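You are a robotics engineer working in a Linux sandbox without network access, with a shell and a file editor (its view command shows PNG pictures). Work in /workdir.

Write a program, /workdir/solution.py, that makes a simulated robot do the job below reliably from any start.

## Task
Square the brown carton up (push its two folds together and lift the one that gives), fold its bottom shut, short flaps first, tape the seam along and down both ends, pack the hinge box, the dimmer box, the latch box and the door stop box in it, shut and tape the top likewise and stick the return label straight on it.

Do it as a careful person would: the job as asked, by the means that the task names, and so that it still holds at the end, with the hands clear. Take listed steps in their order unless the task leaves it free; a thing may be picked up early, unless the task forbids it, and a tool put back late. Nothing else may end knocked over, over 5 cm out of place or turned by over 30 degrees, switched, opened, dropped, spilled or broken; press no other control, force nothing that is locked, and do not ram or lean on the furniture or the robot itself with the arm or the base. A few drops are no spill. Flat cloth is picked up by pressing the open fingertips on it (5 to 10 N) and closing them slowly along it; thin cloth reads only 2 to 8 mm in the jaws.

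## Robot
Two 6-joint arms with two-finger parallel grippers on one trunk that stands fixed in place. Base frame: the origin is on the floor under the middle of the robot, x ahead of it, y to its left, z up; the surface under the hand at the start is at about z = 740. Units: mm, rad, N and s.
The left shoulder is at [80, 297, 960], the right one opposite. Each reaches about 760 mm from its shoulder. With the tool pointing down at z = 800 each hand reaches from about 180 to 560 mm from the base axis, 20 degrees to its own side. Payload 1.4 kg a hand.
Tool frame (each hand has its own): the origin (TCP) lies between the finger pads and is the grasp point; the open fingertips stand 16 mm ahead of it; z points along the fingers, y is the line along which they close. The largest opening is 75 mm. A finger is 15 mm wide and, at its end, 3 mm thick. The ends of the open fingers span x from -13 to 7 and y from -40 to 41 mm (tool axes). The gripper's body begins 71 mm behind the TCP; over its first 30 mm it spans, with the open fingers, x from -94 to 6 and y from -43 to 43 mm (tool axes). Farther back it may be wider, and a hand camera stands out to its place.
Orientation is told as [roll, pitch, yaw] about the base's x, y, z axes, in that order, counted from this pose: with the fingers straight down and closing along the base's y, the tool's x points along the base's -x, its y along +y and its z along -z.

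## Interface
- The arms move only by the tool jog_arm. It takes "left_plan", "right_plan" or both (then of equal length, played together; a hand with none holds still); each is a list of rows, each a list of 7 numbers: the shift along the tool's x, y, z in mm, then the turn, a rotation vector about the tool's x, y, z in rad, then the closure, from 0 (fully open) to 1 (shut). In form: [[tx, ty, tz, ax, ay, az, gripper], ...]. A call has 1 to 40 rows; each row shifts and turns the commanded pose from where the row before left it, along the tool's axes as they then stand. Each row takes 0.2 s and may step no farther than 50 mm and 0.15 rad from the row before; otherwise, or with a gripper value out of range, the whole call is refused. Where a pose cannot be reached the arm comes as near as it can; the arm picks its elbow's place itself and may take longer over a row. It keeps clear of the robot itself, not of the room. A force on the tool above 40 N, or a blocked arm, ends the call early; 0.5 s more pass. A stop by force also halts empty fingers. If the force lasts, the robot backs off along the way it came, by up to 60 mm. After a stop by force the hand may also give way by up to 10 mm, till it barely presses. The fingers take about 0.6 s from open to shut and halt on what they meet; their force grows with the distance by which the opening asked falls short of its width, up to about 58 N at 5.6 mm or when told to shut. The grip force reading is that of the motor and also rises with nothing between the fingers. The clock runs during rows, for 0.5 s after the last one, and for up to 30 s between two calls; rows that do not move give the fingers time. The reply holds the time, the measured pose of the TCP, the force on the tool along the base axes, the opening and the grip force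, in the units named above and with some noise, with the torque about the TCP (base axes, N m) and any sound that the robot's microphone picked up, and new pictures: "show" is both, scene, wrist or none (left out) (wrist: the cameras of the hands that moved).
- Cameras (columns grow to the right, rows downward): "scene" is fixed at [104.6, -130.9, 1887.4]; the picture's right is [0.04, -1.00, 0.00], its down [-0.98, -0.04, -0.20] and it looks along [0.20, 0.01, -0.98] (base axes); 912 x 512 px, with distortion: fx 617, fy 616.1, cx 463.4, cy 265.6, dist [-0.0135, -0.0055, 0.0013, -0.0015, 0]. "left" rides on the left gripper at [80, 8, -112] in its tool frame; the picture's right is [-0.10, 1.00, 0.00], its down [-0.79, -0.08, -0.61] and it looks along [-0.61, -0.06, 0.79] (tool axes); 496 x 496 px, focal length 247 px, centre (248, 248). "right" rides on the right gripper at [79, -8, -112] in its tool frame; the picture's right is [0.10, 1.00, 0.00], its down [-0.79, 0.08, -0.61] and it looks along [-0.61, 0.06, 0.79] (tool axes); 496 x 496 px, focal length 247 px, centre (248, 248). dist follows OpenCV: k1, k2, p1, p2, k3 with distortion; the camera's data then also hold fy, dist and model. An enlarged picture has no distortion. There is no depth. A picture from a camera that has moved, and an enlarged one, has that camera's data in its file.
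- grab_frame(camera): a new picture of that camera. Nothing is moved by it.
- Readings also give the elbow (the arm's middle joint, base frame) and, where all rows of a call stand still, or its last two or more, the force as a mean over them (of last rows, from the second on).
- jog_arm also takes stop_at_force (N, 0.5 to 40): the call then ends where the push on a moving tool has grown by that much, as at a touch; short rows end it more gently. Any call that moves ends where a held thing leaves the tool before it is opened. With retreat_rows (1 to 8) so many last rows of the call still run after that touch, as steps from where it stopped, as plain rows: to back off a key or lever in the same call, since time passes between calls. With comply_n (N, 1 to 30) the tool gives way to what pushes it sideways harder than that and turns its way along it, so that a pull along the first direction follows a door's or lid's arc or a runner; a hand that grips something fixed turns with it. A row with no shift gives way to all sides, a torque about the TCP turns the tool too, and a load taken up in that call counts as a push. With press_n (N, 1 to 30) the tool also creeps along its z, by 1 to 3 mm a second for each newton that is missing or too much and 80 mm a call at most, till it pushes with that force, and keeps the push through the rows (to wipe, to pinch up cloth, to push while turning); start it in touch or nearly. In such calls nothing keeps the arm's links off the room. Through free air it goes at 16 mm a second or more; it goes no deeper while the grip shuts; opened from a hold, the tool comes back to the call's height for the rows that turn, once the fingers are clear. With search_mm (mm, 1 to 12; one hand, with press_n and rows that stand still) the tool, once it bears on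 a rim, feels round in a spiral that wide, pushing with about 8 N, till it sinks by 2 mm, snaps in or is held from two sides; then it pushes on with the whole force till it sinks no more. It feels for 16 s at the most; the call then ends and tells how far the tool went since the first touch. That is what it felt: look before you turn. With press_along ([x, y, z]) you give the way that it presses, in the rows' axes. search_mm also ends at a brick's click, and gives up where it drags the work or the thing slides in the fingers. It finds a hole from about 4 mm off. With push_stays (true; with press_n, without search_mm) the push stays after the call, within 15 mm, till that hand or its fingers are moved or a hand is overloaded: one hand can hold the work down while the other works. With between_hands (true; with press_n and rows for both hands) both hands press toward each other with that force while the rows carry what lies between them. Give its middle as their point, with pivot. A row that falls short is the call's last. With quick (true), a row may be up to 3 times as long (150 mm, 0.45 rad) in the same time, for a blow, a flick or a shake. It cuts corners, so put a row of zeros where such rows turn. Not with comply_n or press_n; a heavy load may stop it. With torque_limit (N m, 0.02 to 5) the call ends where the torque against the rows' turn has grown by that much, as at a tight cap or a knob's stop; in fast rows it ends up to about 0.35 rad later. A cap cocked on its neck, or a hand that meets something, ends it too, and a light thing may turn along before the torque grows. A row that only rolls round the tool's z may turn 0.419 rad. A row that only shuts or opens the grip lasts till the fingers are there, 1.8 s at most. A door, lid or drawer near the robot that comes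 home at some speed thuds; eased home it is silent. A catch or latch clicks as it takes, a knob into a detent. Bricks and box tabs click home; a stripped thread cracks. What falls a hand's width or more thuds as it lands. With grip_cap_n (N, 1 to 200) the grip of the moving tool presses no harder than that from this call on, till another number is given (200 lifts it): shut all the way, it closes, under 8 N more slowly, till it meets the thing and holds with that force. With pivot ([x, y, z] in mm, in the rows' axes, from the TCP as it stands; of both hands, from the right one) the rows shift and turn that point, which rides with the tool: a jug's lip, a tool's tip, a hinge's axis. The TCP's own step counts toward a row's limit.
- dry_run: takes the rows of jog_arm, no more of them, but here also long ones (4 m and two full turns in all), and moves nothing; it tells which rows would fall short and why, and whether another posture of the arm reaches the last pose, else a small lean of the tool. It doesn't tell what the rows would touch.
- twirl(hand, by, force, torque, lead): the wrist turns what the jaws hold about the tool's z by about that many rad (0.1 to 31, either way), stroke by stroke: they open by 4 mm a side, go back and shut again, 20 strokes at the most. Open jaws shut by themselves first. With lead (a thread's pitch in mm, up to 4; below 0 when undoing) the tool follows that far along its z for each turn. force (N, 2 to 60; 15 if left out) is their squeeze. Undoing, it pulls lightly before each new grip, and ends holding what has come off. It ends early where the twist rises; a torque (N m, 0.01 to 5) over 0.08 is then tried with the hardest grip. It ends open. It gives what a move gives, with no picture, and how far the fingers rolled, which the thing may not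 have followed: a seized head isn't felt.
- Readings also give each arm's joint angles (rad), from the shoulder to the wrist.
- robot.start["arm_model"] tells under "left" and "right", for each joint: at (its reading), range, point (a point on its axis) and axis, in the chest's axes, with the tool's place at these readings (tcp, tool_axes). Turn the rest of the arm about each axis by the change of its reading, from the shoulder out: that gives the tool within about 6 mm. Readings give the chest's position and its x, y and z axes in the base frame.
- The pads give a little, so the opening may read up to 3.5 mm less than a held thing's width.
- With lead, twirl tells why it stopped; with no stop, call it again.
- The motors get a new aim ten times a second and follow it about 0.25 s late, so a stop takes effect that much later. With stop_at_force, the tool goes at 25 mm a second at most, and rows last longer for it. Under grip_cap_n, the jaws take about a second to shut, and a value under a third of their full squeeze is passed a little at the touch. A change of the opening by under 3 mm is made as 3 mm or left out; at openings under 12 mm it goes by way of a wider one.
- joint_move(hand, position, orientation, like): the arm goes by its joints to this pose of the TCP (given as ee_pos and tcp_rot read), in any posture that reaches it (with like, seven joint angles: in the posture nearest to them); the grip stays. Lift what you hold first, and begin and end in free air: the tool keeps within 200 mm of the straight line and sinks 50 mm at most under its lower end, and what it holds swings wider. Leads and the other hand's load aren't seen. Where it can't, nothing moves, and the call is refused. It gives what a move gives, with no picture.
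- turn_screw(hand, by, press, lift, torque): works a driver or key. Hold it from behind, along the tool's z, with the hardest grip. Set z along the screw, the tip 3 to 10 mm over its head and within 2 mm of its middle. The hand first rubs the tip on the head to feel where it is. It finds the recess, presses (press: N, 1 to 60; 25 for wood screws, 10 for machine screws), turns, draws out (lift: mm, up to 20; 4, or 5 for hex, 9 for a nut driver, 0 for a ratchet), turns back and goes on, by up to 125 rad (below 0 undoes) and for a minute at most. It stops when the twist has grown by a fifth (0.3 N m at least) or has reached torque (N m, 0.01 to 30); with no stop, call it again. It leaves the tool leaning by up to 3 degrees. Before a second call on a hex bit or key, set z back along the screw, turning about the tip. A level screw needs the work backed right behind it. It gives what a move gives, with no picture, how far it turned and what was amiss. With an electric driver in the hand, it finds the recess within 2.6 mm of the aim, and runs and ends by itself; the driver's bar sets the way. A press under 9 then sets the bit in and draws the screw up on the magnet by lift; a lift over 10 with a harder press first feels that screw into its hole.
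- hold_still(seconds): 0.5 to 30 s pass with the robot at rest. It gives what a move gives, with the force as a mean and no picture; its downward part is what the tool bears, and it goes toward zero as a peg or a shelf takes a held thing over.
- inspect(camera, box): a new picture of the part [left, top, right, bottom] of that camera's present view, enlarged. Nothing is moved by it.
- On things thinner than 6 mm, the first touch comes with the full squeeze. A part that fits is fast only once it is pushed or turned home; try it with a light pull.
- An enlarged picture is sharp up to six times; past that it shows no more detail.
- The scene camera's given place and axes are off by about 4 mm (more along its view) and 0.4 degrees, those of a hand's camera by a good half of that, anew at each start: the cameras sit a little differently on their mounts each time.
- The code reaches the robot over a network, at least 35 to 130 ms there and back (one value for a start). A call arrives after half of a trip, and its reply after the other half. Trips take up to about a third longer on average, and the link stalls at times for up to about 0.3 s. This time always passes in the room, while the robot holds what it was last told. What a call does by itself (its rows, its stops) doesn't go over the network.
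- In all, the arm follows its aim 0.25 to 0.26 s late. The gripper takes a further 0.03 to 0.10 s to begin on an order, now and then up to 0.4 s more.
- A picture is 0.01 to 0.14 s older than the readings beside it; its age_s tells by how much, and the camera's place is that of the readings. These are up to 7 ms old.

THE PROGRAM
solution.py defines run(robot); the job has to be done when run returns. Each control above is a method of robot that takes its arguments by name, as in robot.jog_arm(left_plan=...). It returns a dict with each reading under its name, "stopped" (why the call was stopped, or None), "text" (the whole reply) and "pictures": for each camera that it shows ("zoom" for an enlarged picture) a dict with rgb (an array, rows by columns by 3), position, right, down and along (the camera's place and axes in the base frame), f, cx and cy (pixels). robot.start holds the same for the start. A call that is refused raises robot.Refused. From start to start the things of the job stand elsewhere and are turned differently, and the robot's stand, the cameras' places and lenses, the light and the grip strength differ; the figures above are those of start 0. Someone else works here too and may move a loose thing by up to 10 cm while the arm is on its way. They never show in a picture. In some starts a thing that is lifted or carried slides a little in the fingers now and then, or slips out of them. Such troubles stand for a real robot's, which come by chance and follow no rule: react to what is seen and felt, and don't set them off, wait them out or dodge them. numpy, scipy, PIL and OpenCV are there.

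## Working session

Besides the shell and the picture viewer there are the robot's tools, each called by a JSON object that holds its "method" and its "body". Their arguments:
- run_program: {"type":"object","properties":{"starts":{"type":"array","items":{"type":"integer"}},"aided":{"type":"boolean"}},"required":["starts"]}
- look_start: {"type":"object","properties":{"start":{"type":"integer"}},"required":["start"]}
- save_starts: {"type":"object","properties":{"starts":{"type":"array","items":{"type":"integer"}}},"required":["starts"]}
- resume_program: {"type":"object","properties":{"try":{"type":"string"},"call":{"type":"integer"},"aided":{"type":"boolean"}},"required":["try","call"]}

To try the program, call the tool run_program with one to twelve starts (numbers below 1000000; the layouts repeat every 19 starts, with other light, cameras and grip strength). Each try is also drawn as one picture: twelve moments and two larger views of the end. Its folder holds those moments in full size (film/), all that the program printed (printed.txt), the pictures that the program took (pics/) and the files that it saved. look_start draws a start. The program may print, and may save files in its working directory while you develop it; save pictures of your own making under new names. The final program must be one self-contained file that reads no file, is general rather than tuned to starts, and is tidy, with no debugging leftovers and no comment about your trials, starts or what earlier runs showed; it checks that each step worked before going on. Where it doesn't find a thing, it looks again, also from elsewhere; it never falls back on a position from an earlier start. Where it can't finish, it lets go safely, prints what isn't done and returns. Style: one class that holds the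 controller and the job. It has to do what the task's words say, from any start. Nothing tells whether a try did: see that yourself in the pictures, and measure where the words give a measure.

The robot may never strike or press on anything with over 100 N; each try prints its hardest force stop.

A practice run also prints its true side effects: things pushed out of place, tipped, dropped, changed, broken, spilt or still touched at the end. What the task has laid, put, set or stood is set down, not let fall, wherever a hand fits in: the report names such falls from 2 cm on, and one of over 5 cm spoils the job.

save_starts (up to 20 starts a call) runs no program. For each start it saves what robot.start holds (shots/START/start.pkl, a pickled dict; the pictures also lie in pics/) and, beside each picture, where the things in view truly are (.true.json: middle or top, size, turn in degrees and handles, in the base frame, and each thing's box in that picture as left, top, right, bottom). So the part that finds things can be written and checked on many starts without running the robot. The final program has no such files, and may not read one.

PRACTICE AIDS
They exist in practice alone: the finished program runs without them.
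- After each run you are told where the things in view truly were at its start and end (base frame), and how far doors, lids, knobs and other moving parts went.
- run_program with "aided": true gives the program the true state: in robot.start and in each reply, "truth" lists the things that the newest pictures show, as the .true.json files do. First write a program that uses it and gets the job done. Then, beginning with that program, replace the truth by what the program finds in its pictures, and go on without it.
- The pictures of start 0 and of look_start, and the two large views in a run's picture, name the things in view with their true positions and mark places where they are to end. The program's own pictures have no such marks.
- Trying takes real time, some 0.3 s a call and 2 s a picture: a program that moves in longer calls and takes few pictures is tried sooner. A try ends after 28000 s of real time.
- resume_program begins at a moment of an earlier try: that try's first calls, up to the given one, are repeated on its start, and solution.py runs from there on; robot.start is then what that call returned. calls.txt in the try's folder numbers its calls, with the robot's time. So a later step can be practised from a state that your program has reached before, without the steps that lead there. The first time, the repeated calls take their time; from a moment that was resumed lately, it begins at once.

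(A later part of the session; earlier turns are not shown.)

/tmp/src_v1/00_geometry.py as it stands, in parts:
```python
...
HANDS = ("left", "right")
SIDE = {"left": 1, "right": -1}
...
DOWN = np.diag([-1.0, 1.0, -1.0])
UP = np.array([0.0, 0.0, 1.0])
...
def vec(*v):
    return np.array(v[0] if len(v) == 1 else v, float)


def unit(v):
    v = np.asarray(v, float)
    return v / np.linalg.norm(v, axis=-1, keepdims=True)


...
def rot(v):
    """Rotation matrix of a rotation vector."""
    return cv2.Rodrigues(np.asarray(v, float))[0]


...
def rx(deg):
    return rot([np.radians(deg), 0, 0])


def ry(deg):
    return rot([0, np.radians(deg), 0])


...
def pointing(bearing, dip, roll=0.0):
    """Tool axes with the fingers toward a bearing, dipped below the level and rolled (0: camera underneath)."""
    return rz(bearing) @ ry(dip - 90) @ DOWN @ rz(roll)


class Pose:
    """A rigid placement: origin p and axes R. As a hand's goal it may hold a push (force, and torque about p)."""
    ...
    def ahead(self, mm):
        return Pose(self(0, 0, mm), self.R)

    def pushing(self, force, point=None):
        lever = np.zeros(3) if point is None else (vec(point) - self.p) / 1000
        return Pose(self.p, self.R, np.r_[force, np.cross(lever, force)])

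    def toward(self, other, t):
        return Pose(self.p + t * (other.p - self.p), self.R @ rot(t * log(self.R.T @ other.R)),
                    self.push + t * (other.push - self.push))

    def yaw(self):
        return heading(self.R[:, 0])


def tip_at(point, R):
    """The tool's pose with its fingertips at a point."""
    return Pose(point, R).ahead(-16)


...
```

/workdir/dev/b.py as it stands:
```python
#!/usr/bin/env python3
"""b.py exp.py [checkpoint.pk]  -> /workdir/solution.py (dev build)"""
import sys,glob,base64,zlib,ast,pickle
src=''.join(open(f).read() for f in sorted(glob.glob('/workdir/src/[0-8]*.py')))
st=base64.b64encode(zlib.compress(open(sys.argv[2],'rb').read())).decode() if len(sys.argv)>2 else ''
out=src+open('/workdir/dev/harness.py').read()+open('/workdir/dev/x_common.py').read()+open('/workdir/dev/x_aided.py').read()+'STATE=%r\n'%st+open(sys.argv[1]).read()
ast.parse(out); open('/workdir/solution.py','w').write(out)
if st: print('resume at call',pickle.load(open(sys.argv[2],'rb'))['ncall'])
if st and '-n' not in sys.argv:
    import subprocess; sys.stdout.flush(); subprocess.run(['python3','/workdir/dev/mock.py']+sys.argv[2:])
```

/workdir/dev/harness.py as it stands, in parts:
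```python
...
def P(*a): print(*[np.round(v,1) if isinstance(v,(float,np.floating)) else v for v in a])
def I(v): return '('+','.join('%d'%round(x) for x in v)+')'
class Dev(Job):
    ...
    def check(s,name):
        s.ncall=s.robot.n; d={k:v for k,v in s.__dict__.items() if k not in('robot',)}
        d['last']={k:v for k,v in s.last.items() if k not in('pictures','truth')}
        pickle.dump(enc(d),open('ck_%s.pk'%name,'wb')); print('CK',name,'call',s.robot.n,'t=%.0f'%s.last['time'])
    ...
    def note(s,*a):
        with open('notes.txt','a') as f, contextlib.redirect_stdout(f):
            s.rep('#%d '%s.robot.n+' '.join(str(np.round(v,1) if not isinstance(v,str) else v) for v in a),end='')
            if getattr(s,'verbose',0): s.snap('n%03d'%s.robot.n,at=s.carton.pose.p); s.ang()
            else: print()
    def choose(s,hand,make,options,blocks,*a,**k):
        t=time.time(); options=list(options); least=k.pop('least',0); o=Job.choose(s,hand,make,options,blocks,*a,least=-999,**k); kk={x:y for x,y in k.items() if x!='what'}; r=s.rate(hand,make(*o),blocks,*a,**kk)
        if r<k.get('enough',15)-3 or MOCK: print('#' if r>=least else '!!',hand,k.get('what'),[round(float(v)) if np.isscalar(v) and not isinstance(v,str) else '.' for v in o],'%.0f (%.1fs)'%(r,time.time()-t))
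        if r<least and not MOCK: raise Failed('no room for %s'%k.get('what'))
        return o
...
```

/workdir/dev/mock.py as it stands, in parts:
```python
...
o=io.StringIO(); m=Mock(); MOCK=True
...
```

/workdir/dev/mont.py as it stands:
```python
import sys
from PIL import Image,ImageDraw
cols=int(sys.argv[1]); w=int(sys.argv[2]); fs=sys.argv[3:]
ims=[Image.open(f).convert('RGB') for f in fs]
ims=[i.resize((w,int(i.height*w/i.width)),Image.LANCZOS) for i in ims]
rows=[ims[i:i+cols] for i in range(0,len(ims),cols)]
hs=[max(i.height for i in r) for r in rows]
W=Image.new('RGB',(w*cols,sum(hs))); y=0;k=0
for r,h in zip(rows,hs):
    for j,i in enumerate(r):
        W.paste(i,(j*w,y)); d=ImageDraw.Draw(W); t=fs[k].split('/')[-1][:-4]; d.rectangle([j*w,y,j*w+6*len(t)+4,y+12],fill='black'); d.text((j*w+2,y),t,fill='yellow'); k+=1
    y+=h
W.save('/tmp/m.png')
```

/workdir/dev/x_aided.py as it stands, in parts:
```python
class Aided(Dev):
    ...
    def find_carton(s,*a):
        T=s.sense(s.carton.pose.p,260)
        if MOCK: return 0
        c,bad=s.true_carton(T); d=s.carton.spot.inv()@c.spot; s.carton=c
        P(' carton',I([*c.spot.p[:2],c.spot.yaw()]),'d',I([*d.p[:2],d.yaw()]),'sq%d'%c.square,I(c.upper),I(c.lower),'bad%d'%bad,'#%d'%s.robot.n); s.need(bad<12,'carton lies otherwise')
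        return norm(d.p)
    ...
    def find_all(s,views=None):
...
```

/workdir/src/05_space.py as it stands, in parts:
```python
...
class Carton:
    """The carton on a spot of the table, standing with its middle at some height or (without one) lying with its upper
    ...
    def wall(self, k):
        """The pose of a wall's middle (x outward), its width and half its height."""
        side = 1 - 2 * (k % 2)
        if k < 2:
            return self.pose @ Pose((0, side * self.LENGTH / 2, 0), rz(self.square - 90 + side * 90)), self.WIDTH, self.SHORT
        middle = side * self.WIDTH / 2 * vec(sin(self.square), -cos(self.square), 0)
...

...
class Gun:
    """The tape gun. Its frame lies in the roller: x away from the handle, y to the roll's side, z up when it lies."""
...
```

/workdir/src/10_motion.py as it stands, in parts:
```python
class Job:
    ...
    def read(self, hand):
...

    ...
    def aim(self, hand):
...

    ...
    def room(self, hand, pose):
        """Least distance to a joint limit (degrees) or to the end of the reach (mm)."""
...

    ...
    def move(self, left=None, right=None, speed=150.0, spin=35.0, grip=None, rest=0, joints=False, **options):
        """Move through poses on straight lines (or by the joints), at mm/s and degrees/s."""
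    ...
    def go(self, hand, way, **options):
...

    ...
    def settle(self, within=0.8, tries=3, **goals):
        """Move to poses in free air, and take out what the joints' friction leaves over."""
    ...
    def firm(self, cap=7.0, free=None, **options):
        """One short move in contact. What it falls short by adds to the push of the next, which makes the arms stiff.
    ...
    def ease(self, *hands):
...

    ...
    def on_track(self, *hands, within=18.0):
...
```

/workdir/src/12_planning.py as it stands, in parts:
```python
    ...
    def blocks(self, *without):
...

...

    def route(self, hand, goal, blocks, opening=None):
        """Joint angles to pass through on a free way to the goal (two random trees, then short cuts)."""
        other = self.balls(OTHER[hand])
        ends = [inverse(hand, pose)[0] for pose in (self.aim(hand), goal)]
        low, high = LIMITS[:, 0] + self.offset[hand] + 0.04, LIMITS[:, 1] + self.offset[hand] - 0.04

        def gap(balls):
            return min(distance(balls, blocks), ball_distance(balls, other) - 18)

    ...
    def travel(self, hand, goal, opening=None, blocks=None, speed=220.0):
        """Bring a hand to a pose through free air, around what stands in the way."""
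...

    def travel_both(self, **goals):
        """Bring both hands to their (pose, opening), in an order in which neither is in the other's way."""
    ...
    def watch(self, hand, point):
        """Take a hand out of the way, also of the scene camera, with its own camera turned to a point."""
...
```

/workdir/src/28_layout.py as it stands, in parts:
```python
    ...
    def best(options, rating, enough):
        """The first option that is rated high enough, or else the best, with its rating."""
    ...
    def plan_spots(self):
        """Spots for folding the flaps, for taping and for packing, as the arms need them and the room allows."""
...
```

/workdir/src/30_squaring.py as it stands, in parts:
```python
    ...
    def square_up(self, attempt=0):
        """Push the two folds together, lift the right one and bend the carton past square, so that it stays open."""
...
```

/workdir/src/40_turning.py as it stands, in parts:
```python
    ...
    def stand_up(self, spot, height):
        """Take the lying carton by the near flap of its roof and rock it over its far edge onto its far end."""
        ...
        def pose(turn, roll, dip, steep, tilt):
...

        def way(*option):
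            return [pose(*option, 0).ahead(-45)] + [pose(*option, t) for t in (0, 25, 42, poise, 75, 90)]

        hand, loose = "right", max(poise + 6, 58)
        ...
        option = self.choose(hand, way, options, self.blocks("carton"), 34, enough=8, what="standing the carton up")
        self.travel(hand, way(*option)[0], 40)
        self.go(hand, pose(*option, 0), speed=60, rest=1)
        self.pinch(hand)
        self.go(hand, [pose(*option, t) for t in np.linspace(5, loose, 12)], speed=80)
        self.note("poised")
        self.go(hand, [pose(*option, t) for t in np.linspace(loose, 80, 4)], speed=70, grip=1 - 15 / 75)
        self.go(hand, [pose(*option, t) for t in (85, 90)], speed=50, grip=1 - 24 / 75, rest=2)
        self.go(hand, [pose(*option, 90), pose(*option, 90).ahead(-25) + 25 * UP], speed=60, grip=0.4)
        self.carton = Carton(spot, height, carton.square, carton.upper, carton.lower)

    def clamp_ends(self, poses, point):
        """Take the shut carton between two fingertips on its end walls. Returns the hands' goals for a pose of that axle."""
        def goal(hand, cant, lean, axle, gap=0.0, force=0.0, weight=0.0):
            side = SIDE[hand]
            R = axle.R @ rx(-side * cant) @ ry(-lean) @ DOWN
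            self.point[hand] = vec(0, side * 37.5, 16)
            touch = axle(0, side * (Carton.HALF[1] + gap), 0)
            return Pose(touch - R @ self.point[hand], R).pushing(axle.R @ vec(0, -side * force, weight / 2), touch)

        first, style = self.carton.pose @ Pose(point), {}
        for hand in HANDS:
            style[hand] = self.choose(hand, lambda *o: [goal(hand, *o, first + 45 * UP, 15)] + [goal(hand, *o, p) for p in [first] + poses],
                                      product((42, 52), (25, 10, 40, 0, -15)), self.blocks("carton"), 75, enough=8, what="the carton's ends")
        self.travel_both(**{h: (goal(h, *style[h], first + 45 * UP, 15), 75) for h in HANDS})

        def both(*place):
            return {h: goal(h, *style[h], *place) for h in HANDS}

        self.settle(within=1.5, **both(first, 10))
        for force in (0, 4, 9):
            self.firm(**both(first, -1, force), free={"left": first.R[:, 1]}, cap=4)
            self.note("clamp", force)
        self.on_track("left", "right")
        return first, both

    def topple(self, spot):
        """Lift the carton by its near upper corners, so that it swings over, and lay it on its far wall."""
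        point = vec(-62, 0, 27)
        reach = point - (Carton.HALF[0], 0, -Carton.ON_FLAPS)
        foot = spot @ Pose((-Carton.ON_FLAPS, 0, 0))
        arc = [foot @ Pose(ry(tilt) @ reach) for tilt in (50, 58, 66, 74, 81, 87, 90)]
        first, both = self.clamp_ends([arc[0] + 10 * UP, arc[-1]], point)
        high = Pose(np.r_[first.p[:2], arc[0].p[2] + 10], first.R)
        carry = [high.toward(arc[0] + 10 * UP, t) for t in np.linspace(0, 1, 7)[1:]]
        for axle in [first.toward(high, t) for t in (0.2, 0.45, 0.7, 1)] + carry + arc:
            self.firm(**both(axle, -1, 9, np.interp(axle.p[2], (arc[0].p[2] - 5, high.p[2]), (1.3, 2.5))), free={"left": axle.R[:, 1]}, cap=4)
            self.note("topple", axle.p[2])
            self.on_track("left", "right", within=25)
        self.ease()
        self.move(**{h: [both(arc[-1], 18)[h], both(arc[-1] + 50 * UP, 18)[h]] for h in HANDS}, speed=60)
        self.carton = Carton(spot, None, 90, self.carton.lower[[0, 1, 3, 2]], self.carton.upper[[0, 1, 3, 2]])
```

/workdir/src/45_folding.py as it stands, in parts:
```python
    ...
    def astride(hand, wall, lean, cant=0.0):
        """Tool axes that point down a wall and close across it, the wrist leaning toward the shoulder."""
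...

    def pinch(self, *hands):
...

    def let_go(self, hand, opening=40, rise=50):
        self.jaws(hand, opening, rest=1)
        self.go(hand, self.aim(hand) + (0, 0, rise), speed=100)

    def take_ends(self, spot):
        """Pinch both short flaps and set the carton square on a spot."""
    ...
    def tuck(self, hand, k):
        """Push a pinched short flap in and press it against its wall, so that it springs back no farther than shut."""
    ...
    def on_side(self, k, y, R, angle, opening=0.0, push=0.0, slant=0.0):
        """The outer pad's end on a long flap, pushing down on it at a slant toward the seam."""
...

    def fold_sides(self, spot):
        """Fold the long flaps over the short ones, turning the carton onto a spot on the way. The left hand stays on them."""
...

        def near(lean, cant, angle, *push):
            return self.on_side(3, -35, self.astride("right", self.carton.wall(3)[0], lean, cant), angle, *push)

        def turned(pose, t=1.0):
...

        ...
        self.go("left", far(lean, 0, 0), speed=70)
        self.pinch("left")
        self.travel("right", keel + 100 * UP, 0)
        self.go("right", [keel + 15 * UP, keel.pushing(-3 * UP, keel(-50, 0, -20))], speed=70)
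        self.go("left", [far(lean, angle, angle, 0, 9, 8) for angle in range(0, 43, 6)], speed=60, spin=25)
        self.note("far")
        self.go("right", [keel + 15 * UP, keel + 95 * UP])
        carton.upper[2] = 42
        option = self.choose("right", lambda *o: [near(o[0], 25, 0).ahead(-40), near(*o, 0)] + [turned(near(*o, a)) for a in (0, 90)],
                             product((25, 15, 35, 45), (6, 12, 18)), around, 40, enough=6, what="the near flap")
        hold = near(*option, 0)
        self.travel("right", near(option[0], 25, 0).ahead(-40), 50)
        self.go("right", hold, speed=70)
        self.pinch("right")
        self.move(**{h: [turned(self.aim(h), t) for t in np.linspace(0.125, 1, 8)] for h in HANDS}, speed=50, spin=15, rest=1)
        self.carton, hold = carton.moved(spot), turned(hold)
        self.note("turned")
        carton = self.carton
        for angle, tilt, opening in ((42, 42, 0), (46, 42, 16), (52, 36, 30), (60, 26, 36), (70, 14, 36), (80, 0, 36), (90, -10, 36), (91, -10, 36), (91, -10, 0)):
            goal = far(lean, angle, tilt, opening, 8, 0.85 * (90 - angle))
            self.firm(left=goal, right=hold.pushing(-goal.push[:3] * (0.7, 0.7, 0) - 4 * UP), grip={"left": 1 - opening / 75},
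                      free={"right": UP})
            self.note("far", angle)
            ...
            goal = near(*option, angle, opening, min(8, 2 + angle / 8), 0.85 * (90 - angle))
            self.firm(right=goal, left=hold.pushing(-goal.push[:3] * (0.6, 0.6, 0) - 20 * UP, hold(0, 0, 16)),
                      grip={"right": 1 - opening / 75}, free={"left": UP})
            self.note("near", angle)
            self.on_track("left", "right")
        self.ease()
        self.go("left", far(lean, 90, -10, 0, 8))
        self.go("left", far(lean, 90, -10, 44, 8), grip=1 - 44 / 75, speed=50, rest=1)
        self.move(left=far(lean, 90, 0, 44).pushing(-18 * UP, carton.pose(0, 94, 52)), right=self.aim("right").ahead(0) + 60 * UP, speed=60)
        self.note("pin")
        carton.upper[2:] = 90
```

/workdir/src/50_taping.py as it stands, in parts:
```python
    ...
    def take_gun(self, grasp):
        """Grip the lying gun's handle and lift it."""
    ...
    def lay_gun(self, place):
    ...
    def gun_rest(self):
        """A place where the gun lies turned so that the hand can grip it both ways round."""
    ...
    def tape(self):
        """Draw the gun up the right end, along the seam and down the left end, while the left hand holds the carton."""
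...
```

```bash
cd /workdir && python3 - <<'E'
import re
p='src/40_turning.py'; s=open(p).read()
i=s.index('    def clamp_ends'); 
s=s[:i]+'''    def topple(self, spot):
        """Lift the carton by its near upper corners between two fingertips, so that it swings over, and lay it on its far wall."""
        point = vec(-62, 0, 27)
        reach = point - (Carton.HALF[0], 0, -Carton.ON_FLAPS)
        arc = [spot @ Pose(ry(tilt) @ reach - (Carton.ON_FLAPS, 0, 0)) for tilt in (50, 58, 66, 74, 81, 87, 90)]
        first = self.carton.pose @ Pose(point)
        high = Pose(np.r_[first.p[:2], arc[0].p[2] + 10], first.R)

        def goal(hand, cant, lean, axle, gap=0.0, force=0.0, weight=0.0):
            side = SIDE[hand]
            R = axle.R @ rx(-side * cant) @ ry(-lean) @ DOWN
            self.point[hand] = vec(np.clip(lean, -7, 7), side * 37.5, 16)
            touch = axle(0, side * (Carton.HALF[1] + gap), 0)
            return Pose(touch - R @ self.point[hand], R).pushing(axle.R @ vec(0, -side * force, weight / 2), touch)

        def style(hand, leans, *places):
            return vec(self.choose(hand, lambda *o: [goal(hand, *o, *place) for place in places], product((42, 52), leans),
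                                   self.blocks("carton"), 75, enough=10, what="the carton's ends"))

        styles = {h: (style(h, (25, 10, 40, -10, 55, 70), (first + 45 * UP, 15), (first,), (high,)),
                      style(h, (25, 10, -10), (arc[0] + 10 * UP,), (arc[-1],))) for h in HANDS}

        def both(t, *place):
            return {h: goal(h, *(1 - t) * styles[h][0] + t * styles[h][1], *place) for h in HANDS}

        self.travel_both(**{h: (pose, 75) for h, pose in both(0, first + 45 * UP, 15).items()})
        self.settle(within=1.5, **both(0, first, 10))
        for force in (0, 4, 9):
            self.firm(**both(0, first, -1, force), free={"left": first.R[:, 1]}, cap=4)
            self.note("clamp", force)
        self.on_track("left", "right")
        for t, axle in ([(0, first.toward(high, t)) for t in (0.2, 0.45, 0.7, 1)]
                        + [(t, high.toward(arc[0] + 10 * UP, t)) for t in np.linspace(0, 1, 7)[1:]] + [(1, axle) for axle in arc]):
            weight = np.interp(axle.p[2], (arc[0].p[2] - 5, high.p[2]), (1.3, 2.5))
            self.firm(**both(t, axle, -1, 9, weight), free={"left": axle.R[:, 1]}, cap=4)
            self.note("topple", axle.p[2])
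            self.on_track("left", "right", within=25)
        self.ease()
        self.move(**{h: [both(1, arc[-1], 18)[h], both(1, arc[-1] + 50 * UP, 18)[h]] for h in HANDS}, speed=60)
        self.carton = Carton(spot, None, 90, self.carton.lower[[0, 1, 3, 2]], self.carton.upper[[0, 1, 3, 2]])
'''
s=s.replace('''        def way(*option):
            return [pose(*option, 0).ahead(-45)] + [pose(*option, t) for t in (0, 25, 42, poise, 75, 90)]
''','''        def way(*option):
            return [pose(*option, 0).ahead(-45)] + [pose(*option, t) for t in (0, 25, 42, poise, 75, 90)]
''')
s=s.replace('''[pose(*option, 90), pose(*option, 90).ahead(-25) + 25 * UP], speed=60, grip=0.4)''','''[pose(*option, 90), pose(*option[:3], 48, 90).ahead(-20) + 28 * UP], speed=60, grip=0.4)''')
open(p,'w').write(s)
p='src/45_folding.py'; s=open(p).read()
s=s.replace('''        def near(lean, cant, angle, *push):
            return self.on_side(3, -35, self.astride("right", self.carton.wall(3)[0], lean, cant), angle, *push)
''','''        def near(cant, y, lean, angle, *push):
            return self.on_side(3, y, self.carton.pose.R @ ry(-cant) @ pointing(90, 90 - lean, 180), angle, *push)
''')
s=s.replace('''        option = self.choose("right", lambda *o: [near(o[0], 25, 0).ahead(-40), near(*o, 0)] + [turned(near(*o, a)) for a in (0, 90)],
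                             product((25, 15, 35, 45), (6, 12, 18)), around, 40, enough=6, what="the near flap")
        hold = near(*option, 0)
        self.travel("right", near(option[0], 25, 0).ahead(-40), 50)
        self.go("right", hold, speed=70)
        self.pinch("right")
''','''        option = self.choose("right", lambda *o: [near(25, *o[1:], 0).ahead(-40), near(*o, 0)] + [turned(near(*o, a)) for a in (0, 90)],
                             product((12, 18, 25), (-35, -55, -70), (0, 10, -10, 20)), around, 40, enough=6, what="the near flap")
        hold = near(*option, -option[0])
        self.travel("right", near(25, *option[1:], 0).ahead(-40), 50)
        self.go("right", [near(*option, 0), hold], speed=70)
        self.pinch("right")
''')
open(p,'w').write(s)
E
cat > dev/e18.py <<'E'
def look(s):
    for h in HANDS: s.watch(h,s.carton.pose.p)
    s.find_carton()
def shut(s):
    look(s); s.take_ends(s.fold_spot); s.tuck('left',0); s.tuck('right',1)
    for h in HANDS: s.let_go(h,62,110)
    look(s); s.check('short%d'%s.flipped); s.fold_sides(s.tape_spot); s.check('shut%d'%s.flipped)
    s.take_gun(Gun.BACKHAND); s.tape(); s.lay_gun(s.rest); look(s); s.check('taped%d'%s.flipped)
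def run(robot):
    s=Aided(robot); s.verbose=0; s.find_all(); s.plan_spots(); P(*[I([*p.p[:2],p.yaw()]) for p in (s.fold_spot,s.tape_spot,s.pack_spot)])
    s.square_up(); look(s); s.check('sq')
    s.rest=s.gun_rest(); s.take_gun(Gun.FOREHAND); s.lay_gun(s.rest); s.verbose=1
    s.stand_up(Pose(s.fold_spot.p,s.carton.spot.R),Carton.ON_FLAPS); s.check('stand')
    shut(s)
    s.topple(s.pack_spot@Pose((35,0,0))); s.flipped=True; look(s); s.check('lying')
    s.stand_up(s.pack_spot,Carton.ON_BOTTOM); look(s); s.check('up')
E
time python3 dev/b.py dev/e18.py runs/006_start8/ck_cal.pk -v
```

```text
resume at call 24
(425,5,22) (455,-20,57) (405,85,12)
CK sq call 63 t=67
# right standing the carton up [0, -90, 30, 60] 8 (0.0s)
CK stand call 88 t=104
# left taking a short flap [20] 6 (0.0s)
# right taking a short flap [20] 6 (0.0s)
# left folding a short flap [10] 5 (0.0s)
  !! room left -0.3 call 119
# right folding a short flap [18] 5 (0.0s)
CK short0 call 155 t=158
# right the short flaps [0] 4 (0.0s)
# left the far flap [42] 6 (0.0s)
# right the near flap [12, -35, 0] 6 (0.0s)
  !! room right -1.0 call 196
  !! room right -1.0 call 198
  !! room right -0.1 call 200
  !! room right -15.3 call 210
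CK shut0 call 211 t=209
  !! room right -6.0 call 212
CK taped0 call 335 t=300
# left the carton's ends [42, 10] 10 (0.0s)
# left the carton's ends [42, 25] 10 (0.0s)
# right the carton's ends [42, 55] 10 (0.0s)
# right the carton's ends [42, 25] 10 (0.0s)
CK lying call 384 t=336
# right standing the carton up [15, -90, 24, 60] 8 (0.0s)
CK up call 397 t=357
mock: 334 s
real	0m35.239s
user	0m35.085s
sys	0m0.304s
```

```bash
cd /workdir && python3 - <<'E'
p='src/12_planning.py'; s=open(p).read()
s=s.replace('''    def route(self''','''    def raised(self, hand, up):
        """The hand's pose with the fingertips higher up, pitched outward as far as the reach asks."""
        pose = self.aim(hand)
        across = unit(np.cross(pose.p - (60, 300 * SIDE[hand], 0), UP))
        poses = (tip_at(pose(0, 0, 16) + up * UP, rot(across * np.radians(pitch)) @ pose.R) for pitch in range(0, 46, 3))
        return self.best(poses, lambda p, _: self.room(hand, p), 5)[0]

    def route(self''')
open(p,'w').write(s)
p='src/45_folding.py'; s=open(p).read()
s=s.replace('''right=self.aim("right").ahead(0) + 60 * UP''','''right=self.raised("right", 50)''')
s=s.replace('''self.go(hand, self.aim(hand) + (0, 0, rise), speed=100)''','''self.go(hand, [self.raised(hand, rise / 2), self.raised(hand, rise)], speed=100)''')
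open(p,'w').write(s)
E
time python3 dev/b.py dev/e18.py runs/006_start8/ck_cal.pk | grep -v '^#'
```

```text
resume at call 24
  !! room left -0.3 call 119
  !! room right -1.0 call 196
  !! room right -1.0 call 198
  !! room right -0.1 call 200
mock: 334 s
real	0m34.167s
user	0m34.142s
sys	0m0.198s
```

{"method": "resume_program", "body": {"try": "006_start8", "call": 24, "aided": true}}

```text
start 8: the program crashed; ended at 97 s after 61 calls; force stops 5, the hardest at 43 N; side effects: none; picture: runs/059_start8/film.png
truly, at the start (base frame, mm): brown carton middle [353.0, 120.0, 742.0], turned -89.0 degrees; hinge box middle [352.0, 436.0, 754.0], turned -103.0 degrees; brown carton inside top [308.0, 119.0, 828.0], turned -89.0 degrees; dimmer box middle [543.0, 418.0, 759.0], turned -9.0 degrees; latch box middle [405.0, 316.0, 756.0], turned 115.0 degrees; door stop box middle [550.0, 297.0, 757.0], turned -1.0 degrees; return label middle [464.0, -403.0, 815.0], turned -89.0 degrees; brown carton back bottom flap middle [262.0, -52.0, 752.0], turned to 0.0 degrees (shut 90.0, open 0.0); brown carton back wall middle [356.0, -50.0, 752.0], turned to 178.0 degrees (shut 90.0, open 0.0); brown carton front bottom flap middle [259.0, 118.0, 742.0], turned to 0.0 degrees (shut 90.0, open 0.0); brown carton left bottom flap middle [262.0, 153.0, 749.0], turned to 0.0 degrees (shut 90.0, open 0.0); brown carton back top flap middle [450.0, -48.0, 752.0], turned to 0.0 degrees (shut 90.0, open 0.0); brown carton left wall middle [352.0, 155.0, 749.0], turned to 2.0 degrees (shut 90.0, open 0.0); brown carton front top flap middle [447.0, 122.0, 742.0], turned to 0.0 degrees (shut 90.0, open 0.0); brown carton left top flap middle [442.0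, 157.0, 749.0], turned to 0.0 degrees (shut 90.0, open 0.0); red tape gun middle [379.0, -271.0, 769.0], turned 3.0 degrees
truly, at the end (base frame, mm): brown carton middle [366.0, 128.0, 742.0], turned -95.0 degrees; hinge box middle [352.0, 436.0, 754.0], turned -103.0 degrees; brown carton inside top [322.0, 131.0, 828.0], turned -95.0 degrees; dimmer box middle [543.0, 418.0, 759.0], turned -9.0 degrees; latch box middle [405.0, 316.0, 756.0], turned 115.0 degrees; door stop box middle [550.0, 297.0, 757.0], turned -1.0 degrees; return label middle [464.0, -403.0, 815.0], turned -89.0 degrees; red tape gun middle [324.0, -335.0, 769.0], turned 42.0 degrees; brown carton left bottom flap middle [282.0, 207.0, 814.0], turned to -0.0 degrees (shut 90.0, open 0.0); brown carton left wall middle [372.0, 199.0, 814.0], turned to 54.2 degrees (shut 90.0, open 0.0); label feeder middle [490.0, -403.0, 777.0], turned -89.0 degrees; brown carton back bottom flap middle [264.0, 37.0, 884.0], turned to 0.0 degrees (shut 90.0, open 0.0); brown carton left top flap middle [462.0, 192.0, 814.0], turned to -0.0 degrees (shut 90.0, open 0.0); brown carton front bottom flap middle [272.0, 135.0, 742.0], turned to 0.0 degrees (shut 90.0, open 0.0); brown carton back wall middle [358.0, 29.0, 884.0], turned to 125.8 degrees (shut 90.0, open 0.0); brown carton back top flap middle [451.0, 21.0, 884.0], turned to 0.0 degrees (shut 90.0, open 0.0)
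truly, parts that move: brown carton back bottom flap turns from 90 (shut) to 0 (open) degrees: 0 at the start, 0 to 0 on the way, 0 at the end; brown carton back wall turns from 90 (shut) to 0 (open) degrees: 178 at the start, 59.3 to 178 on the way, 125.8 at the end; brown carton front bottom flap turns from 90 (shut) to 0 (open) degrees: 0 at the start, 0 to 0 on the way, 0 at the end; brown carton left bottom flap turns from 90 (shut) to 0 (open) degrees: 0 at the start, 0 to 0 on the way, -0 at the end; brown carton back top flap turns from 90 (shut) to 0 (open) degrees: 0 at the start, 0 to 0 on the way, 0 at the end; brown carton left wall turns from 90 (shut) to 0 (open) degrees: 2 at the start, 2 to 120.7 on the way, 54.2 at the end; brown carton front top flap turns from 90 (shut) to 0 (open) degrees: 0 at the start, 0 to 0 on the way, 0 at the end; brown carton left top flap turns from 90 (shut) to 0 (open) degrees: 0 at the start, 0 to 0 on the way, -0 at the end
(425,5,22) (455,-20,57) (405,85,12)
 carton (353,122,1) d (0,2,0) sq2 (0,0,0,0) (0,0,0,0) bad4 #32
  [48] STOP stopped in row 2 (left hand): the force on the tool passed its limit at 40 N (the readings
  [49] STOP stopped in row 4 (left hand): the force on the tool passed its limit at 40 N (the readings
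  [50] STOP stopped in row 4 (left hand): the force on the tool passed its limit at 43 N (the readings
  [51] STOP stopped in row 3 (left hand): the force on the tool passed its limit at 40 N (the readings
  [52] STOP stopped in row 3 (left hand): the force on the tool passed its limit at 40 N (the readings
 carton (366,129,-5) d (12,89,-6) sq54 (0,0,0,0) (0,0,0,0) bad1 #65
CK sq call 65 t=73
 gun moved 0.0
!! right standing the carton up [0, -90, 36, 60] -10 (0.2s)
Traceback (most recent call last):
  File "solution.py", line 1622, in run
    s.stand_up(Pose(s.fold_spot.p,s.carton.spot.R),Carton.ON_FLAPS); s.check('stand')
    ~~~~~~~~~~^^^^^^^^^^^^^^^^^^^^^^^^^^^^^^^^^^^^^^^^^^^^^^^^^^^^^
  File "solution.py", line 954, in stand_up
    option = self.choose(hand, way, options, self.blocks("carton"), 34, enough=8, what="standing the carton up")
  File "solution.py", line 1475, in choose
    if r<least and not MOCK: raise Failed('no room for %s'%k.get('what'))
                             ^^^^^^^^^^^^^^^^^^^^^^^^^^^^^^^^^^^^^^^^^^^^
<run_path>.Failed: no room for standing the carton up
```

```bash
cd /workdir && cat runs/059_start8/notes.txt; grep -E '^#(3[6-9]|4[0-9]|5[0-2]) ' runs/059_start8/log.txt | sed -E 's/.*(left_force: \[[^]]*\]).*(right_force: \[[^]]*\]).*/\1 \2/' ; cat /tmp/src_v1/30_squaring.py; wc -l solution.py
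```

```text
#27 styles {'left': ((-20, 25, 28), np.float64(13.909318484387029)), 'right': ((-20, 35, 12), np.float64(8.597062044282524))} |l e(2,1,1) P(0,0,0) w0 |r e(-2,0,-1) P(0,0,0) w0
#36 press 2 0 404.9 |l e(1,5,2) P(0,0,-1) w0 |r e(-1,-2,0) P(0,0,0) w0
#37 press 2 8 396.5 |l e(0,1,2) P(0,-8,-1) w0 |r e(0,2,1) P(0,8,0) w0
#38 press 2 8 396.3 |l e(-2,2,2) P(0,-8,-1) w0 |r e(-1,4,1) P(0,8,0) w0
#39 press 10 8 396.3 |l e(-2,2,2) P(0,-8,-1) w0 |r e(-3,3,-1) P(0,8,-1) w0
#40 press 10 16 392.0 |l e(-2,-1,2) P(0,-16,-1) w0 |r e(-3,4,-1) P(0,16,-1) w0
#41 press 13 19 389.6 |l e(-2,-2,2) P(0,-19,-1) w0 |r e(-1,4,0) P(0,19,-2) w0
#42 open 18 388.4 |l e(-3,-2,1) P(0,-16,-1) w0 |r e(2,5,3) P(0,16,-2) w0
#43 open 24 387.0 |l e(-2,-1,0) P(0,-12,-1) w0 |r e(5,4,2) P(0,12,-3) w0
#44 open 31 383.6 |l e(-2,3,0) P(1,-9,-1) w0 |r e(-1,5,0) P(0,9,-3) w0
#45 open 38 379.7 |l e(0,4,0) P(1,-8,-3) w0 |r e(-5,3,-4) P(0,8,-3) w0
#46 open 46 371.5 |l e(2,6,0) P(2,-8,-4) w0 |r e(-4,2,-3) P(0,5,-2) w0
#47 open 55 360.7 |l e(2,6,0) P(2,-7,-4) w0 |r e(-2,1,-2) P(0,4,-2) w0
#48 open 64 359.6 |l e(0,0,0) P(0,0,0) w0 |r e(0,0,0) P(0,0,0) w0
#49 open 73 353.2 |l e(0,0,0) P(0,0,0) w0 |r e(0,0,0) P(0,0,0) w0
#50 open 82 336.4 |l e(0,0,0) P(0,0,0) w0 |r e(0,0,0) P(0,0,0) w0
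#51 open 91 328.9 |l e(0,0,0) P(0,0,0) w0 |r e(0,0,0) P(0,0,0) w0
#52 open 100 315.7 |l e(0,0,0) P(0,0,0) w0 |r e(0,0,0) P(0,0,0) w0
#55 bend 110 |l e(-1,-2,-1) P(0,0,0) w0 |r e(4,15,10) P(0,1,-3) w0
#56 bend 118 |l e(-1,-2,-1) P(0,0,0) w0 |r e(3,16,13) P(0,0,-4) w0
#57 bend 126 |l e(-1,-2,-1) P(0,0,0) w0 |r e(5,19,14) P(1,0,-6) w0
#58 bend 133 |l e(-1,-2,-1) P(0,0,0) w0 |r e(-15,-19,-21) P(0,0,-6) w0
#59 bend 137 |l e(-1,-2,-1) P(0,0,0) w0 |r e(-9,-10,-13) P(1,0,-4) w0
#65 rest [ 460.5 -277.2  769. ] 40.0 15.0 |l e(-1,0,-1) P(0,0,0) w75 |r e(1,2,-2) P(0,0,0) w75
left_force: [-1.8, 3.0, 4.7] right_force: [-1.4, -0.6, 0.2]
left_force: [-1.3, 7.1, 4.4] right_force: [0.0, -5.5, 0.7]
left_force: [-3.0, 9.3, 5.0] right_force: [-0.7, -5.4, -0.5]
left_force: [-3.3, 10.3, 4.0] right_force: [0.7, -7.7, -2.7]
left_force: [-0.9, 15.2, 2.3] right_force: [0.5, -13.5, -0.6]
left_force: [-1.4, 17.6, 3.4] right_force: [0.9, -17.3, 0.4]
left_force: [-4.5, 15.9, 3.0] right_force: [-1.3, -12.8, -4.3]
left_force: [-0.5, 11.9, -1.3] right_force: [1.3, -10.1, -1.1]
left_force: [-2.3, 10.5, 3.8] right_force: [-2.0, -6.8, -1.3]
left_force: [0.2, 11.6, 2.6] right_force: [1.3, -3.1, -3.1]
left_force: [0.0, 13.4, 5.5] right_force: [0.0, -4.8, -3.5]
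left_force: [-1.4, 9.9, 7.5] right_force: [-0.8, -2.2, -4.2]
left_force: [0.2, 0.1, 0.0] right_force: [-0.3, -1.1, 0.0]
left_force: [-0.8, 0.9, 0.2] right_force: [0.8, -0.6, 0.6]
left_force: [-0.1, 0.7, -0.5] right_force: [-3.8, -4.0, -1.2]
left_force: [-0.6, 1.2, -0.6] right_force: [0.9, 0.3, 0.7]
left_force: [0.1, 1.2, 0.7] right_force: [0.1, -0.1, 1.5]
1625 solution.pycat: /tmp/src_v1/30_squaring.py: No such file or directory
```

View /workdir/runs/059_start8/film.png

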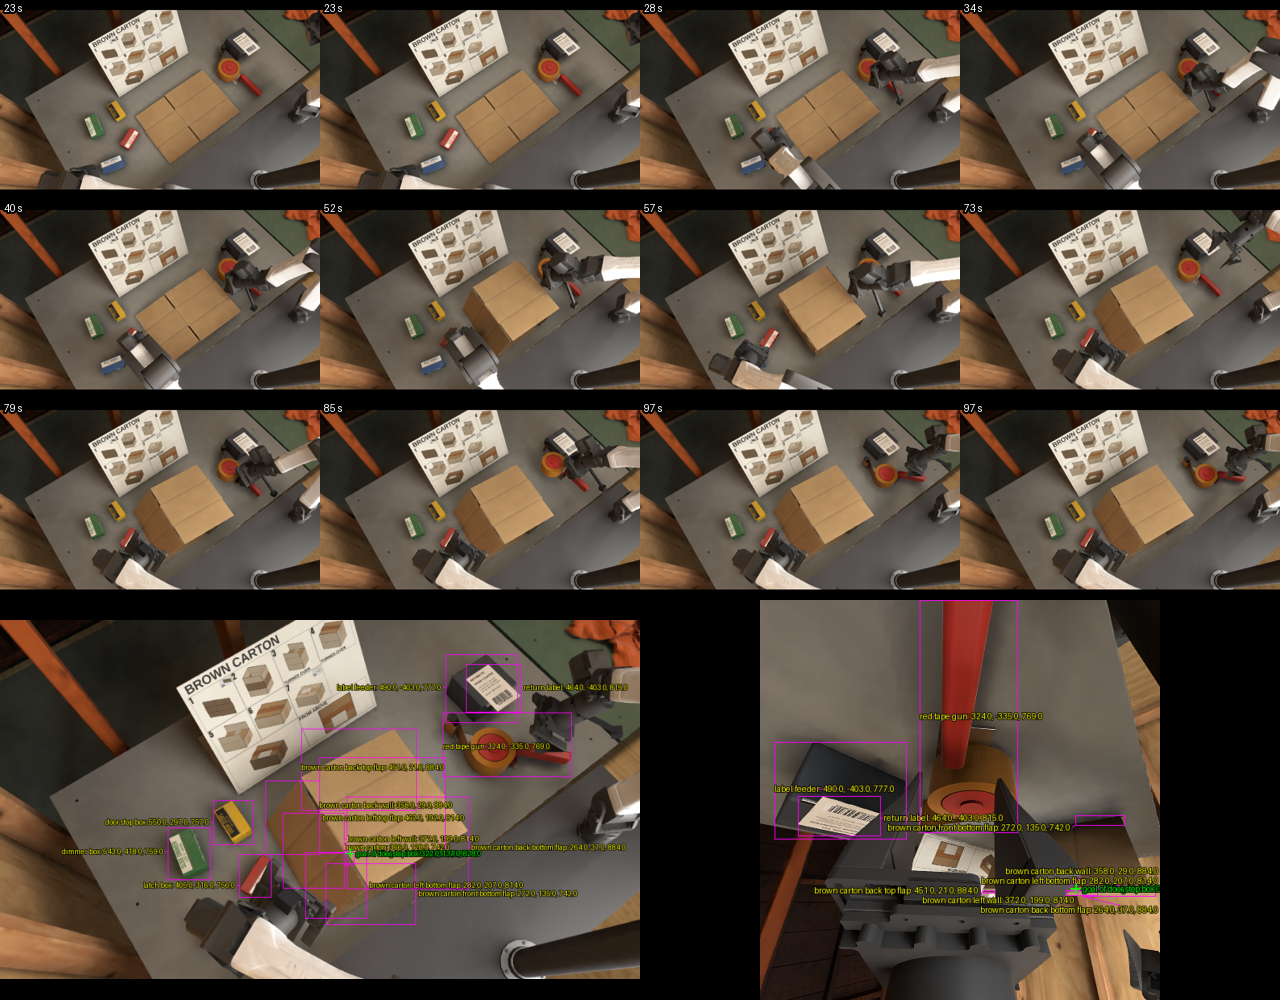

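```bash
cd /workdir && grep -E '^#(47|48|52) ' runs/059_start8/log.txt | cut -c1-900; ls /tmp/src_v1; grep -l "fold_at\|square" dev/e*.py; cat dev/e8.py
```

```text
#47 jog_arm {'left_plan': 2, 'right_plan': 2} | time: 47.8 left_ee_pos: [336.0, 223.1, 752.7] left_tcp_rot: [-0.546, -0.367, 0.286] left_force: [-1.4, 9.9, 7.5] left_ft_torque: [0.22, 0.09, 0.05] left_grip_width: 0.0 left_grasp_force: 37.2 left_joint angles: [-0.014, 0.394, 0.0, 2.642, -0.394, 1.138, 0.279] left_elbow: [182.1, 301.9, 1204.1] right_ee_pos: [335.6, -133.7, 892.1] right_tcp_rot: [0.159, -0.635, -0.021] right_force: [-0.8, -2.2, -4.2] right_ft_torque: [-0.01, -0.13, -0.11] right_grip_width: 0.0 right_grasp_force: 37.9 right_joint angles: [0.586, -0.129, 0.0, 2.398, 0.25, 1.775, 0.487] right_elbow: [48.0, -308.1, 1222.2] left joints allow a turn about the tool's z of: [2.443, -1.745] right joints allow a turn about the tool's z of: [1.571, -2.618] chest position: [-0.0, 0.0, 960.1] chest axes: [[1.0, 0.0, 0.0001], [0.0, 1.0, -0.0001], [-0.0001, 0.0001, 1.0]]
#48 jog_arm {'left_plan': 2, 'right_plan': 2} | time: 49.0 left_ee_pos: [337.2, 216.1, 752.3] left_tcp_rot: [-0.592, -0.36, 0.304] left_force: [0.2, 0.1, 0.0] left_ft_torque: [0.07, 0.07, 0.01] left_grip_width: 0.0 left_grasp_force: 37.4 left_joint angles: [-0.01, 0.421, 0.0, 2.646, -0.44, 1.103, 0.307] left_elbow: [187.9, 301.0, 1200.8] right_ee_pos: [335.9, -136.3, 900.5] right_tcp_rot: [0.103, -0.639, -0.005] right_force: [-0.3, -1.1, 0.0] right_ft_torque: [0.03, -0.02, 0.0] right_grip_width: 0.0 right_grasp_force: 37.0 right_joint angles: [0.606, -0.131, 0.0, 2.356, 0.318, 1.829, 0.496] right_elbow: [48.0, -308.1, 1222.2] left joints allow a turn about the tool's z of: [2.443, -1.745] right joints allow a turn about the tool's z of: [1.571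, -2.618] chest position: [0.1, 0.0, 960.1] chest axes: [[1.0, 0.0, 0.0], [0.0, 1.0, 0.0001], [0.0, -0.0001, 1.0]] stops so far: 1, the hardest at 
#52 jog_arm {'left_plan': 4, 'right_plan': 4} | time: 53.7 left_ee_pos: [342.4, 200.8, 750.6] left_tcp_rot: [-0.743, -0.332, 0.393] left_force: [0.1, 1.2, 0.7] left_ft_torque: [-0.07, 0.08, -0.02] left_grip_width: 0.0 left_grasp_force: 37.4 left_joint angles: [-0.023, 0.517, 0.0, 2.67, -0.637, 0.995, 0.421] left_elbow: [210.0, 302.9, 1190.1] right_ee_pos: [338.8, -91.0, 926.0] right_tcp_rot: [0.185, -0.66, -0.049] right_force: [0.1, -0.1, 1.5] right_ft_torque: [0.0, 0.02, 0.01] right_grip_width: 0.0 right_grasp_force: 36.7 right_joint angles: [0.709, -0.089, 0.0, 2.225, 0.375, 1.854, 0.602] right_elbow: [57.0, -302.1, 1223.0] left joints allow a turn about the tool's z of: [2.618, -1.571] right joints allow a turn about the tool's z of: [1.396, -2.793] chest position: [0.1, 0.0, 960.1] chest axes: [[1.0, 0.0, 0.0001], [0.0, 1.0, 0.0], [-0.0001, 0.0, 1.0]] stops so far: 5, the hardest at 
00_geometry.py
05_space.py
10_motion.py
12_planning.py
20_calibration.py
40_turning.py
45_folding.py
50_taping.py
dev/e11.py
dev/e17.py
dev/e18.py
def flat_frame(T):
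    ins=T['inside']; C=rz(ins['yaw']+90); return Pose(vec(*ins['top'][:2],740)+C@vec(44.5,0,0),C)
def tip(P,R): return Pose(P,R).ahead(-16)
def front_frame(T):
    c=T['brown carton']; return Pose(vec(*c['centre'][:2],740),rz(c['yaw']+90))
def gun_frame(T):
    g=T['red tape gun']; return Pose(g['centre'],rz(g['yaw']))@Pose((141,-52,0))
UP=np.column_stack([(0,0,-1),(0,-1,0),(-1,0,0)]).astype(float)
def lookat(s,h,cam,at,up=(0,0,1)):
    z=unit(vec(at)-vec(cam)); R=axes(z,y=-vec(up)); return Pose(cam,R)@s.mount[h].inv()
def gunR(psi,phi):
    d=vec(cos(psi),sin(psi),0); z=vec(0,0,1)
    u=-z*cos(phi)-d*sin(phi); v=-d*cos(phi)+z*sin(phi)
    return np.column_stack([u,v,np.cross(u,v)])
def clamp(h,K,pitch,gap=0,f=0,t=30):
    s=SIDE[h]; e=vec(cos(pitch),0,-sin(pitch)); n=vec(0,-s,0)
    R=axes(n*cos(t)+e*sin(t),x=n); c=-n*(123.4+gap)
    return (K@Pose(c-R@vec(7,0,16),R)).pushing(K.R@n*f,K(c))
def true_things(s):
    T=s.T()
    for n,t in T.items():
        if n.endswith('box') or n in('red tape gun',): s.things[n]=[Block(Pose(t['centre'],rz(t['yaw'])),t['size'])]
    if 'return label' in T:
        t=T['return label']; s.things['feeder']=[Block(Pose(t['centre'],rz(t['yaw']+90))@Pose((15,0,-37)),(145,120,76))]
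    s.things['card']=[Block(Pose((675,42,873),ry(25)),(10,420,300))]
def true_carton(T):
    g=lambda n:vec(T[n]['centre'])
    return Carton(front_frame(T)@Pose((0,-87*cos(T['left wall']['now']),1.75+87*sin(T['left wall']['now'])),ry(-90)),T['left wall']['now'])
import itertools
def run(robot):
    s=Dev(robot); s.look('scene'); s.look('left'); true_things(s); s.look('scene'); true_things(s); T=s.T(); T.setdefault('left wall',T['right wall']); s.carton=c=true_carton(T); F=front_frame(T)
    h='left'; edge=F.inv()(c.flap(2)(0,0,70)); P('#',edge); L=np.hypot(256,174)
    def pose(y,head,flip,p0,tilt,back=0):
        a=34.2+tilt; x=0 if a<90 else -L*cos(a); pitch=np.interp(tilt,[0,p0,60,90],[p0,p0,55,65])
        R=F.R@ry(pitch)@rz(head)@axes((1,0,0),y=(0,0,flip)); return Pose(F(edge[0]+x+np.interp(tilt,[0,56],[0,25]),edge[1]+y,1.75+L*sin(a)),R).ahead(-5-back)
    make=lambda *o:[pose(*o,0,40)]+[pose(*o,t) for t in (0,20,40,56,75,90)]
    o=(0,-10,1,27); g=lambda *a:pose(*o,*a)
    def rep(t): s.rep(t,[h]); s.snap(t,at=F(0,0,130),r=300); s.ang()
    s.travel('right',Pose((330,-280,1000),rz(60)@ry(-30)@DOWN))
    s.travel(h,g(0,45),34); s.go(h,g(0),speed=60,rest=1); s.snap('pre',h); s.jaws(h,0); rep('shut')
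    s.go(h,[g(t) for t in (10,20,30)],speed=80,rest=1); rep('t30')
    s.go(h,[g(t) for t in (40,50,56)],speed=80,rest=1); rep('t56')
    s.go(h,[g(t) for t in (60,65,70,75)],speed=80,rest=1); rep('t75'); s.jaws(h,14)
    s.go(h,[g(t) for t in (80,85,90)],speed=80,rest=1); rep('t90'); s.jaws(h,40); s.go(h,g(90,60)); rep('off')
    s.check('stand')
```

```bash
cd /workdir && grep -E '^#(48|49|52) ' runs/059_start8/log.txt | cut -c860-1500; grep -l "squeeze\|fold" runs/0[01]*/printed.txt | tail -3; for r in 008 009 010 011 012 013 014; do echo $r; tail -2 runs/${r}_start8/printed.txt | cut -c1-200; done
```

```text
1, 1.0]] stops so far: 1, the hardest at 40 N stopped in row 2 (left hand): the force on the tool passed its limit at 40 N (the readings are from after the stop); the commanded pose is now the measured one
.0]] stops so far: 2, the hardest at 40 N stopped in row 4 (left hand): the force on the tool passed its limit at 40 N (the readings are from after the stop); the commanded pose is now the measured one
0, 1.0]] stops so far: 5, the hardest at 43 N stopped in row 3 (left hand): the force on the tool passed its limit at 40 N (the readings are from after the stop); the commanded pose is now the measured one
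008
    Bbf=0 Bw=178 fbf=0 ftf=0 lbf=0 ltf=0 lw=2 rbf=0 rw=2 [352.0, 120.0, 742.0] -90.0 0
    Bw=178 fbf=0 ftf=0 lbf=0 ltf=0 lw=2 rbf=0 rw=2 [352.0, 120.0, 742.0] -90.0 0
009
    Bbf=0 Btf=0 Bw=70 lbf=0 ltf=0 lw=109 rbf=0 rtf=0 rw=109 [359.0, 92.0, 744.0] -90.0 1
    Btf=0 Bw=137 fbf=1 ftf=0 lbf=0 ltf=0 lw=42 rbf=0 rw=42 [353.0, 107.0, 742.0] -92.0 0
010
    Bbf=0 Bw=178 fbf=0 lbf=0 ltf=0 lw=2 rbf=0 rw=2 [363.0, 118.0, 742.0] -93.0 0
CK open call 46 t=56
011
    Bbf=0 Bw=177 fbf=0 lbf=0 ltf=0 lw=2 rbf=0 rw=2 [351.0, 121.0, 759.0] -90.0 8
CK open call 49 t=60
012
013
5.5 12.5 22 [-35.1  48.1  41.4] [ -12.  -201.2   61.4] 2.0 0
CK open call 75 t=90
014
-0.1 6.9 10 [ -2.6 113.7   0.7] [  -0.6 -281.1    8.3] 2.1 0
CK open call 75 t=82
```

```bash
cd /workdir && ls runs/059_start8/film && python3 dev/mont.py 1 1100 runs/059_start8/film/*05*
```

```text
00_23s.png
01_23s.png
02_28s.png
03_34s.png
04_40s.png
05_52s.png
06_57s.png
07_73s.png
08_79s.png
09_85s.png
10_97s.png
11_97s.png
```

View /tmp/m.png

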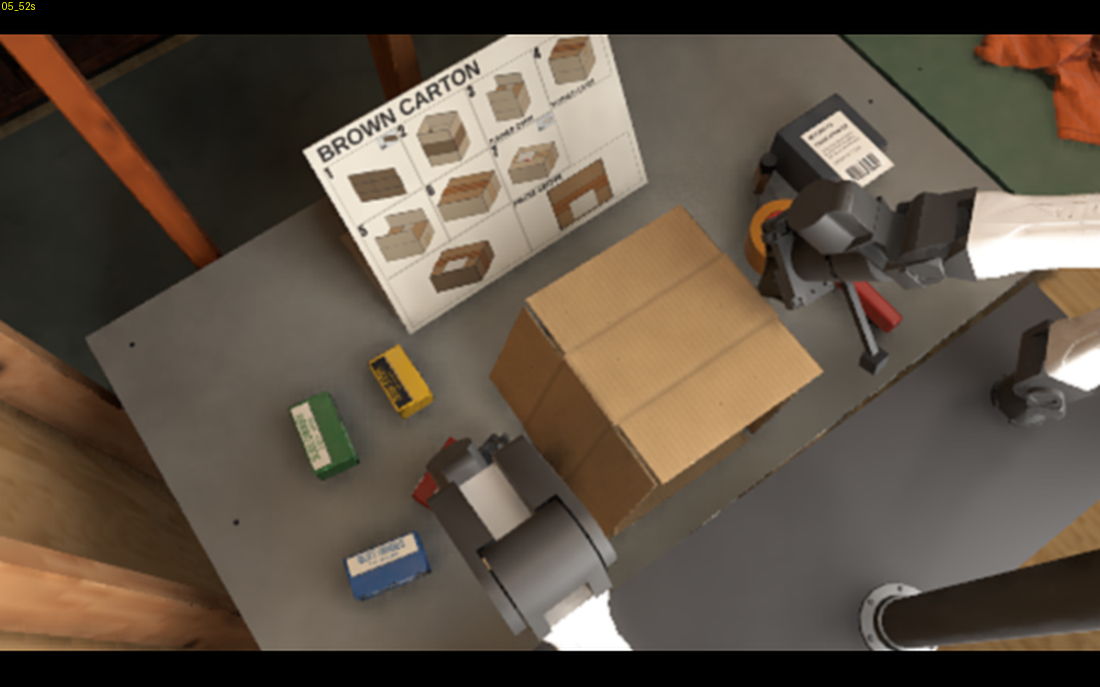

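```bash
cd /workdir && for r in 015 016 017 018 019 020 021 022; do echo $r $(grep -c STOP runs/${r}_start8/printed.txt) $(grep CK runs/${r}_start8/printed.txt); done; cat dev/e5.py | tail -28
```

```text
015 0 CK open call 39 t=40
016 1 CK a90 call 46 t=50 CK a160 call 52 t=66 CK sq call 56 t=73
017 0 CK a90 call 49 t=54
018 0 CK sq call 73 t=79
019 0 CK sq call 56 t=70
020 0 CK sq call 59 t=75
021 2 CK gun call 40 t=43 CK up call 44 t=53
022 0 CK up call 52 t=68
def flat_frame(T):
    ins=T['inside']; C=rz(ins['yaw']+90); return Pose(vec(*ins['top'][:2],740)+C@vec(44.5,0,0),C)
def tip(P,R): return Pose(P,R).ahead(-16)
def front_frame(T):
    c=T['brown carton']; return Pose(vec(*c['centre'][:2],740),rz(c['yaw']+90))
def run(robot):
    s=Dev(robot); s.look('scene')
    l=s.at('left'); a=s.at('right')
    s.move(left=Pose(l.p+(0,0,-3),l.R),right=Pose(a.p+(0,2,-3),a.R),rest=1)
    s.move(left=Pose(l.p+(0,-90,-3),l.R),right=Pose(a.p+(0,-88,-3),a.R),speed=60,rest=1); s.ang(); l=s.at('left')
    s.move(left=[Pose(l.p+(0,20,0),l.R),Pose(l.p+(0,150,120),l.R),Pose(l.p+(0,300,200),DOWN)],speed=120,rest=2); s.rep('lefto'); s.ang()
    F=front_frame(s.T()); cr=vec(7,3,16); a=s.at('right'); P('corner',F.inv()(a(cr)))
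    RR=s.aim('right').R
    def top(th,f,out=0,dy=0):
        C=vec(0,-120-170*cos(th)+dy,7+170*sin(th)+out)
        return Pose(F(C)-RR@cr,RR).pushing(vec(0,0,-f),F(C))
    s.go('right',[top(t,1.5,-2) for t in (108,115,120,125,130,135,140,145,150,152)],speed=60,rest=3); s.rep('150',['right']); s.look('scene'); s.ang()
    s.snap('a150',at=F(0,0,80))
    s.go('right',[top(t,0,0) for t in range(145,89,-5)]+[top(90,0,30,-20)],speed=60,rest=5); s.rep('rel',['right']); s.look('scene'); s.ang()
    s.snap('a',at=F(0,0,80))
    s.check('sq')
```

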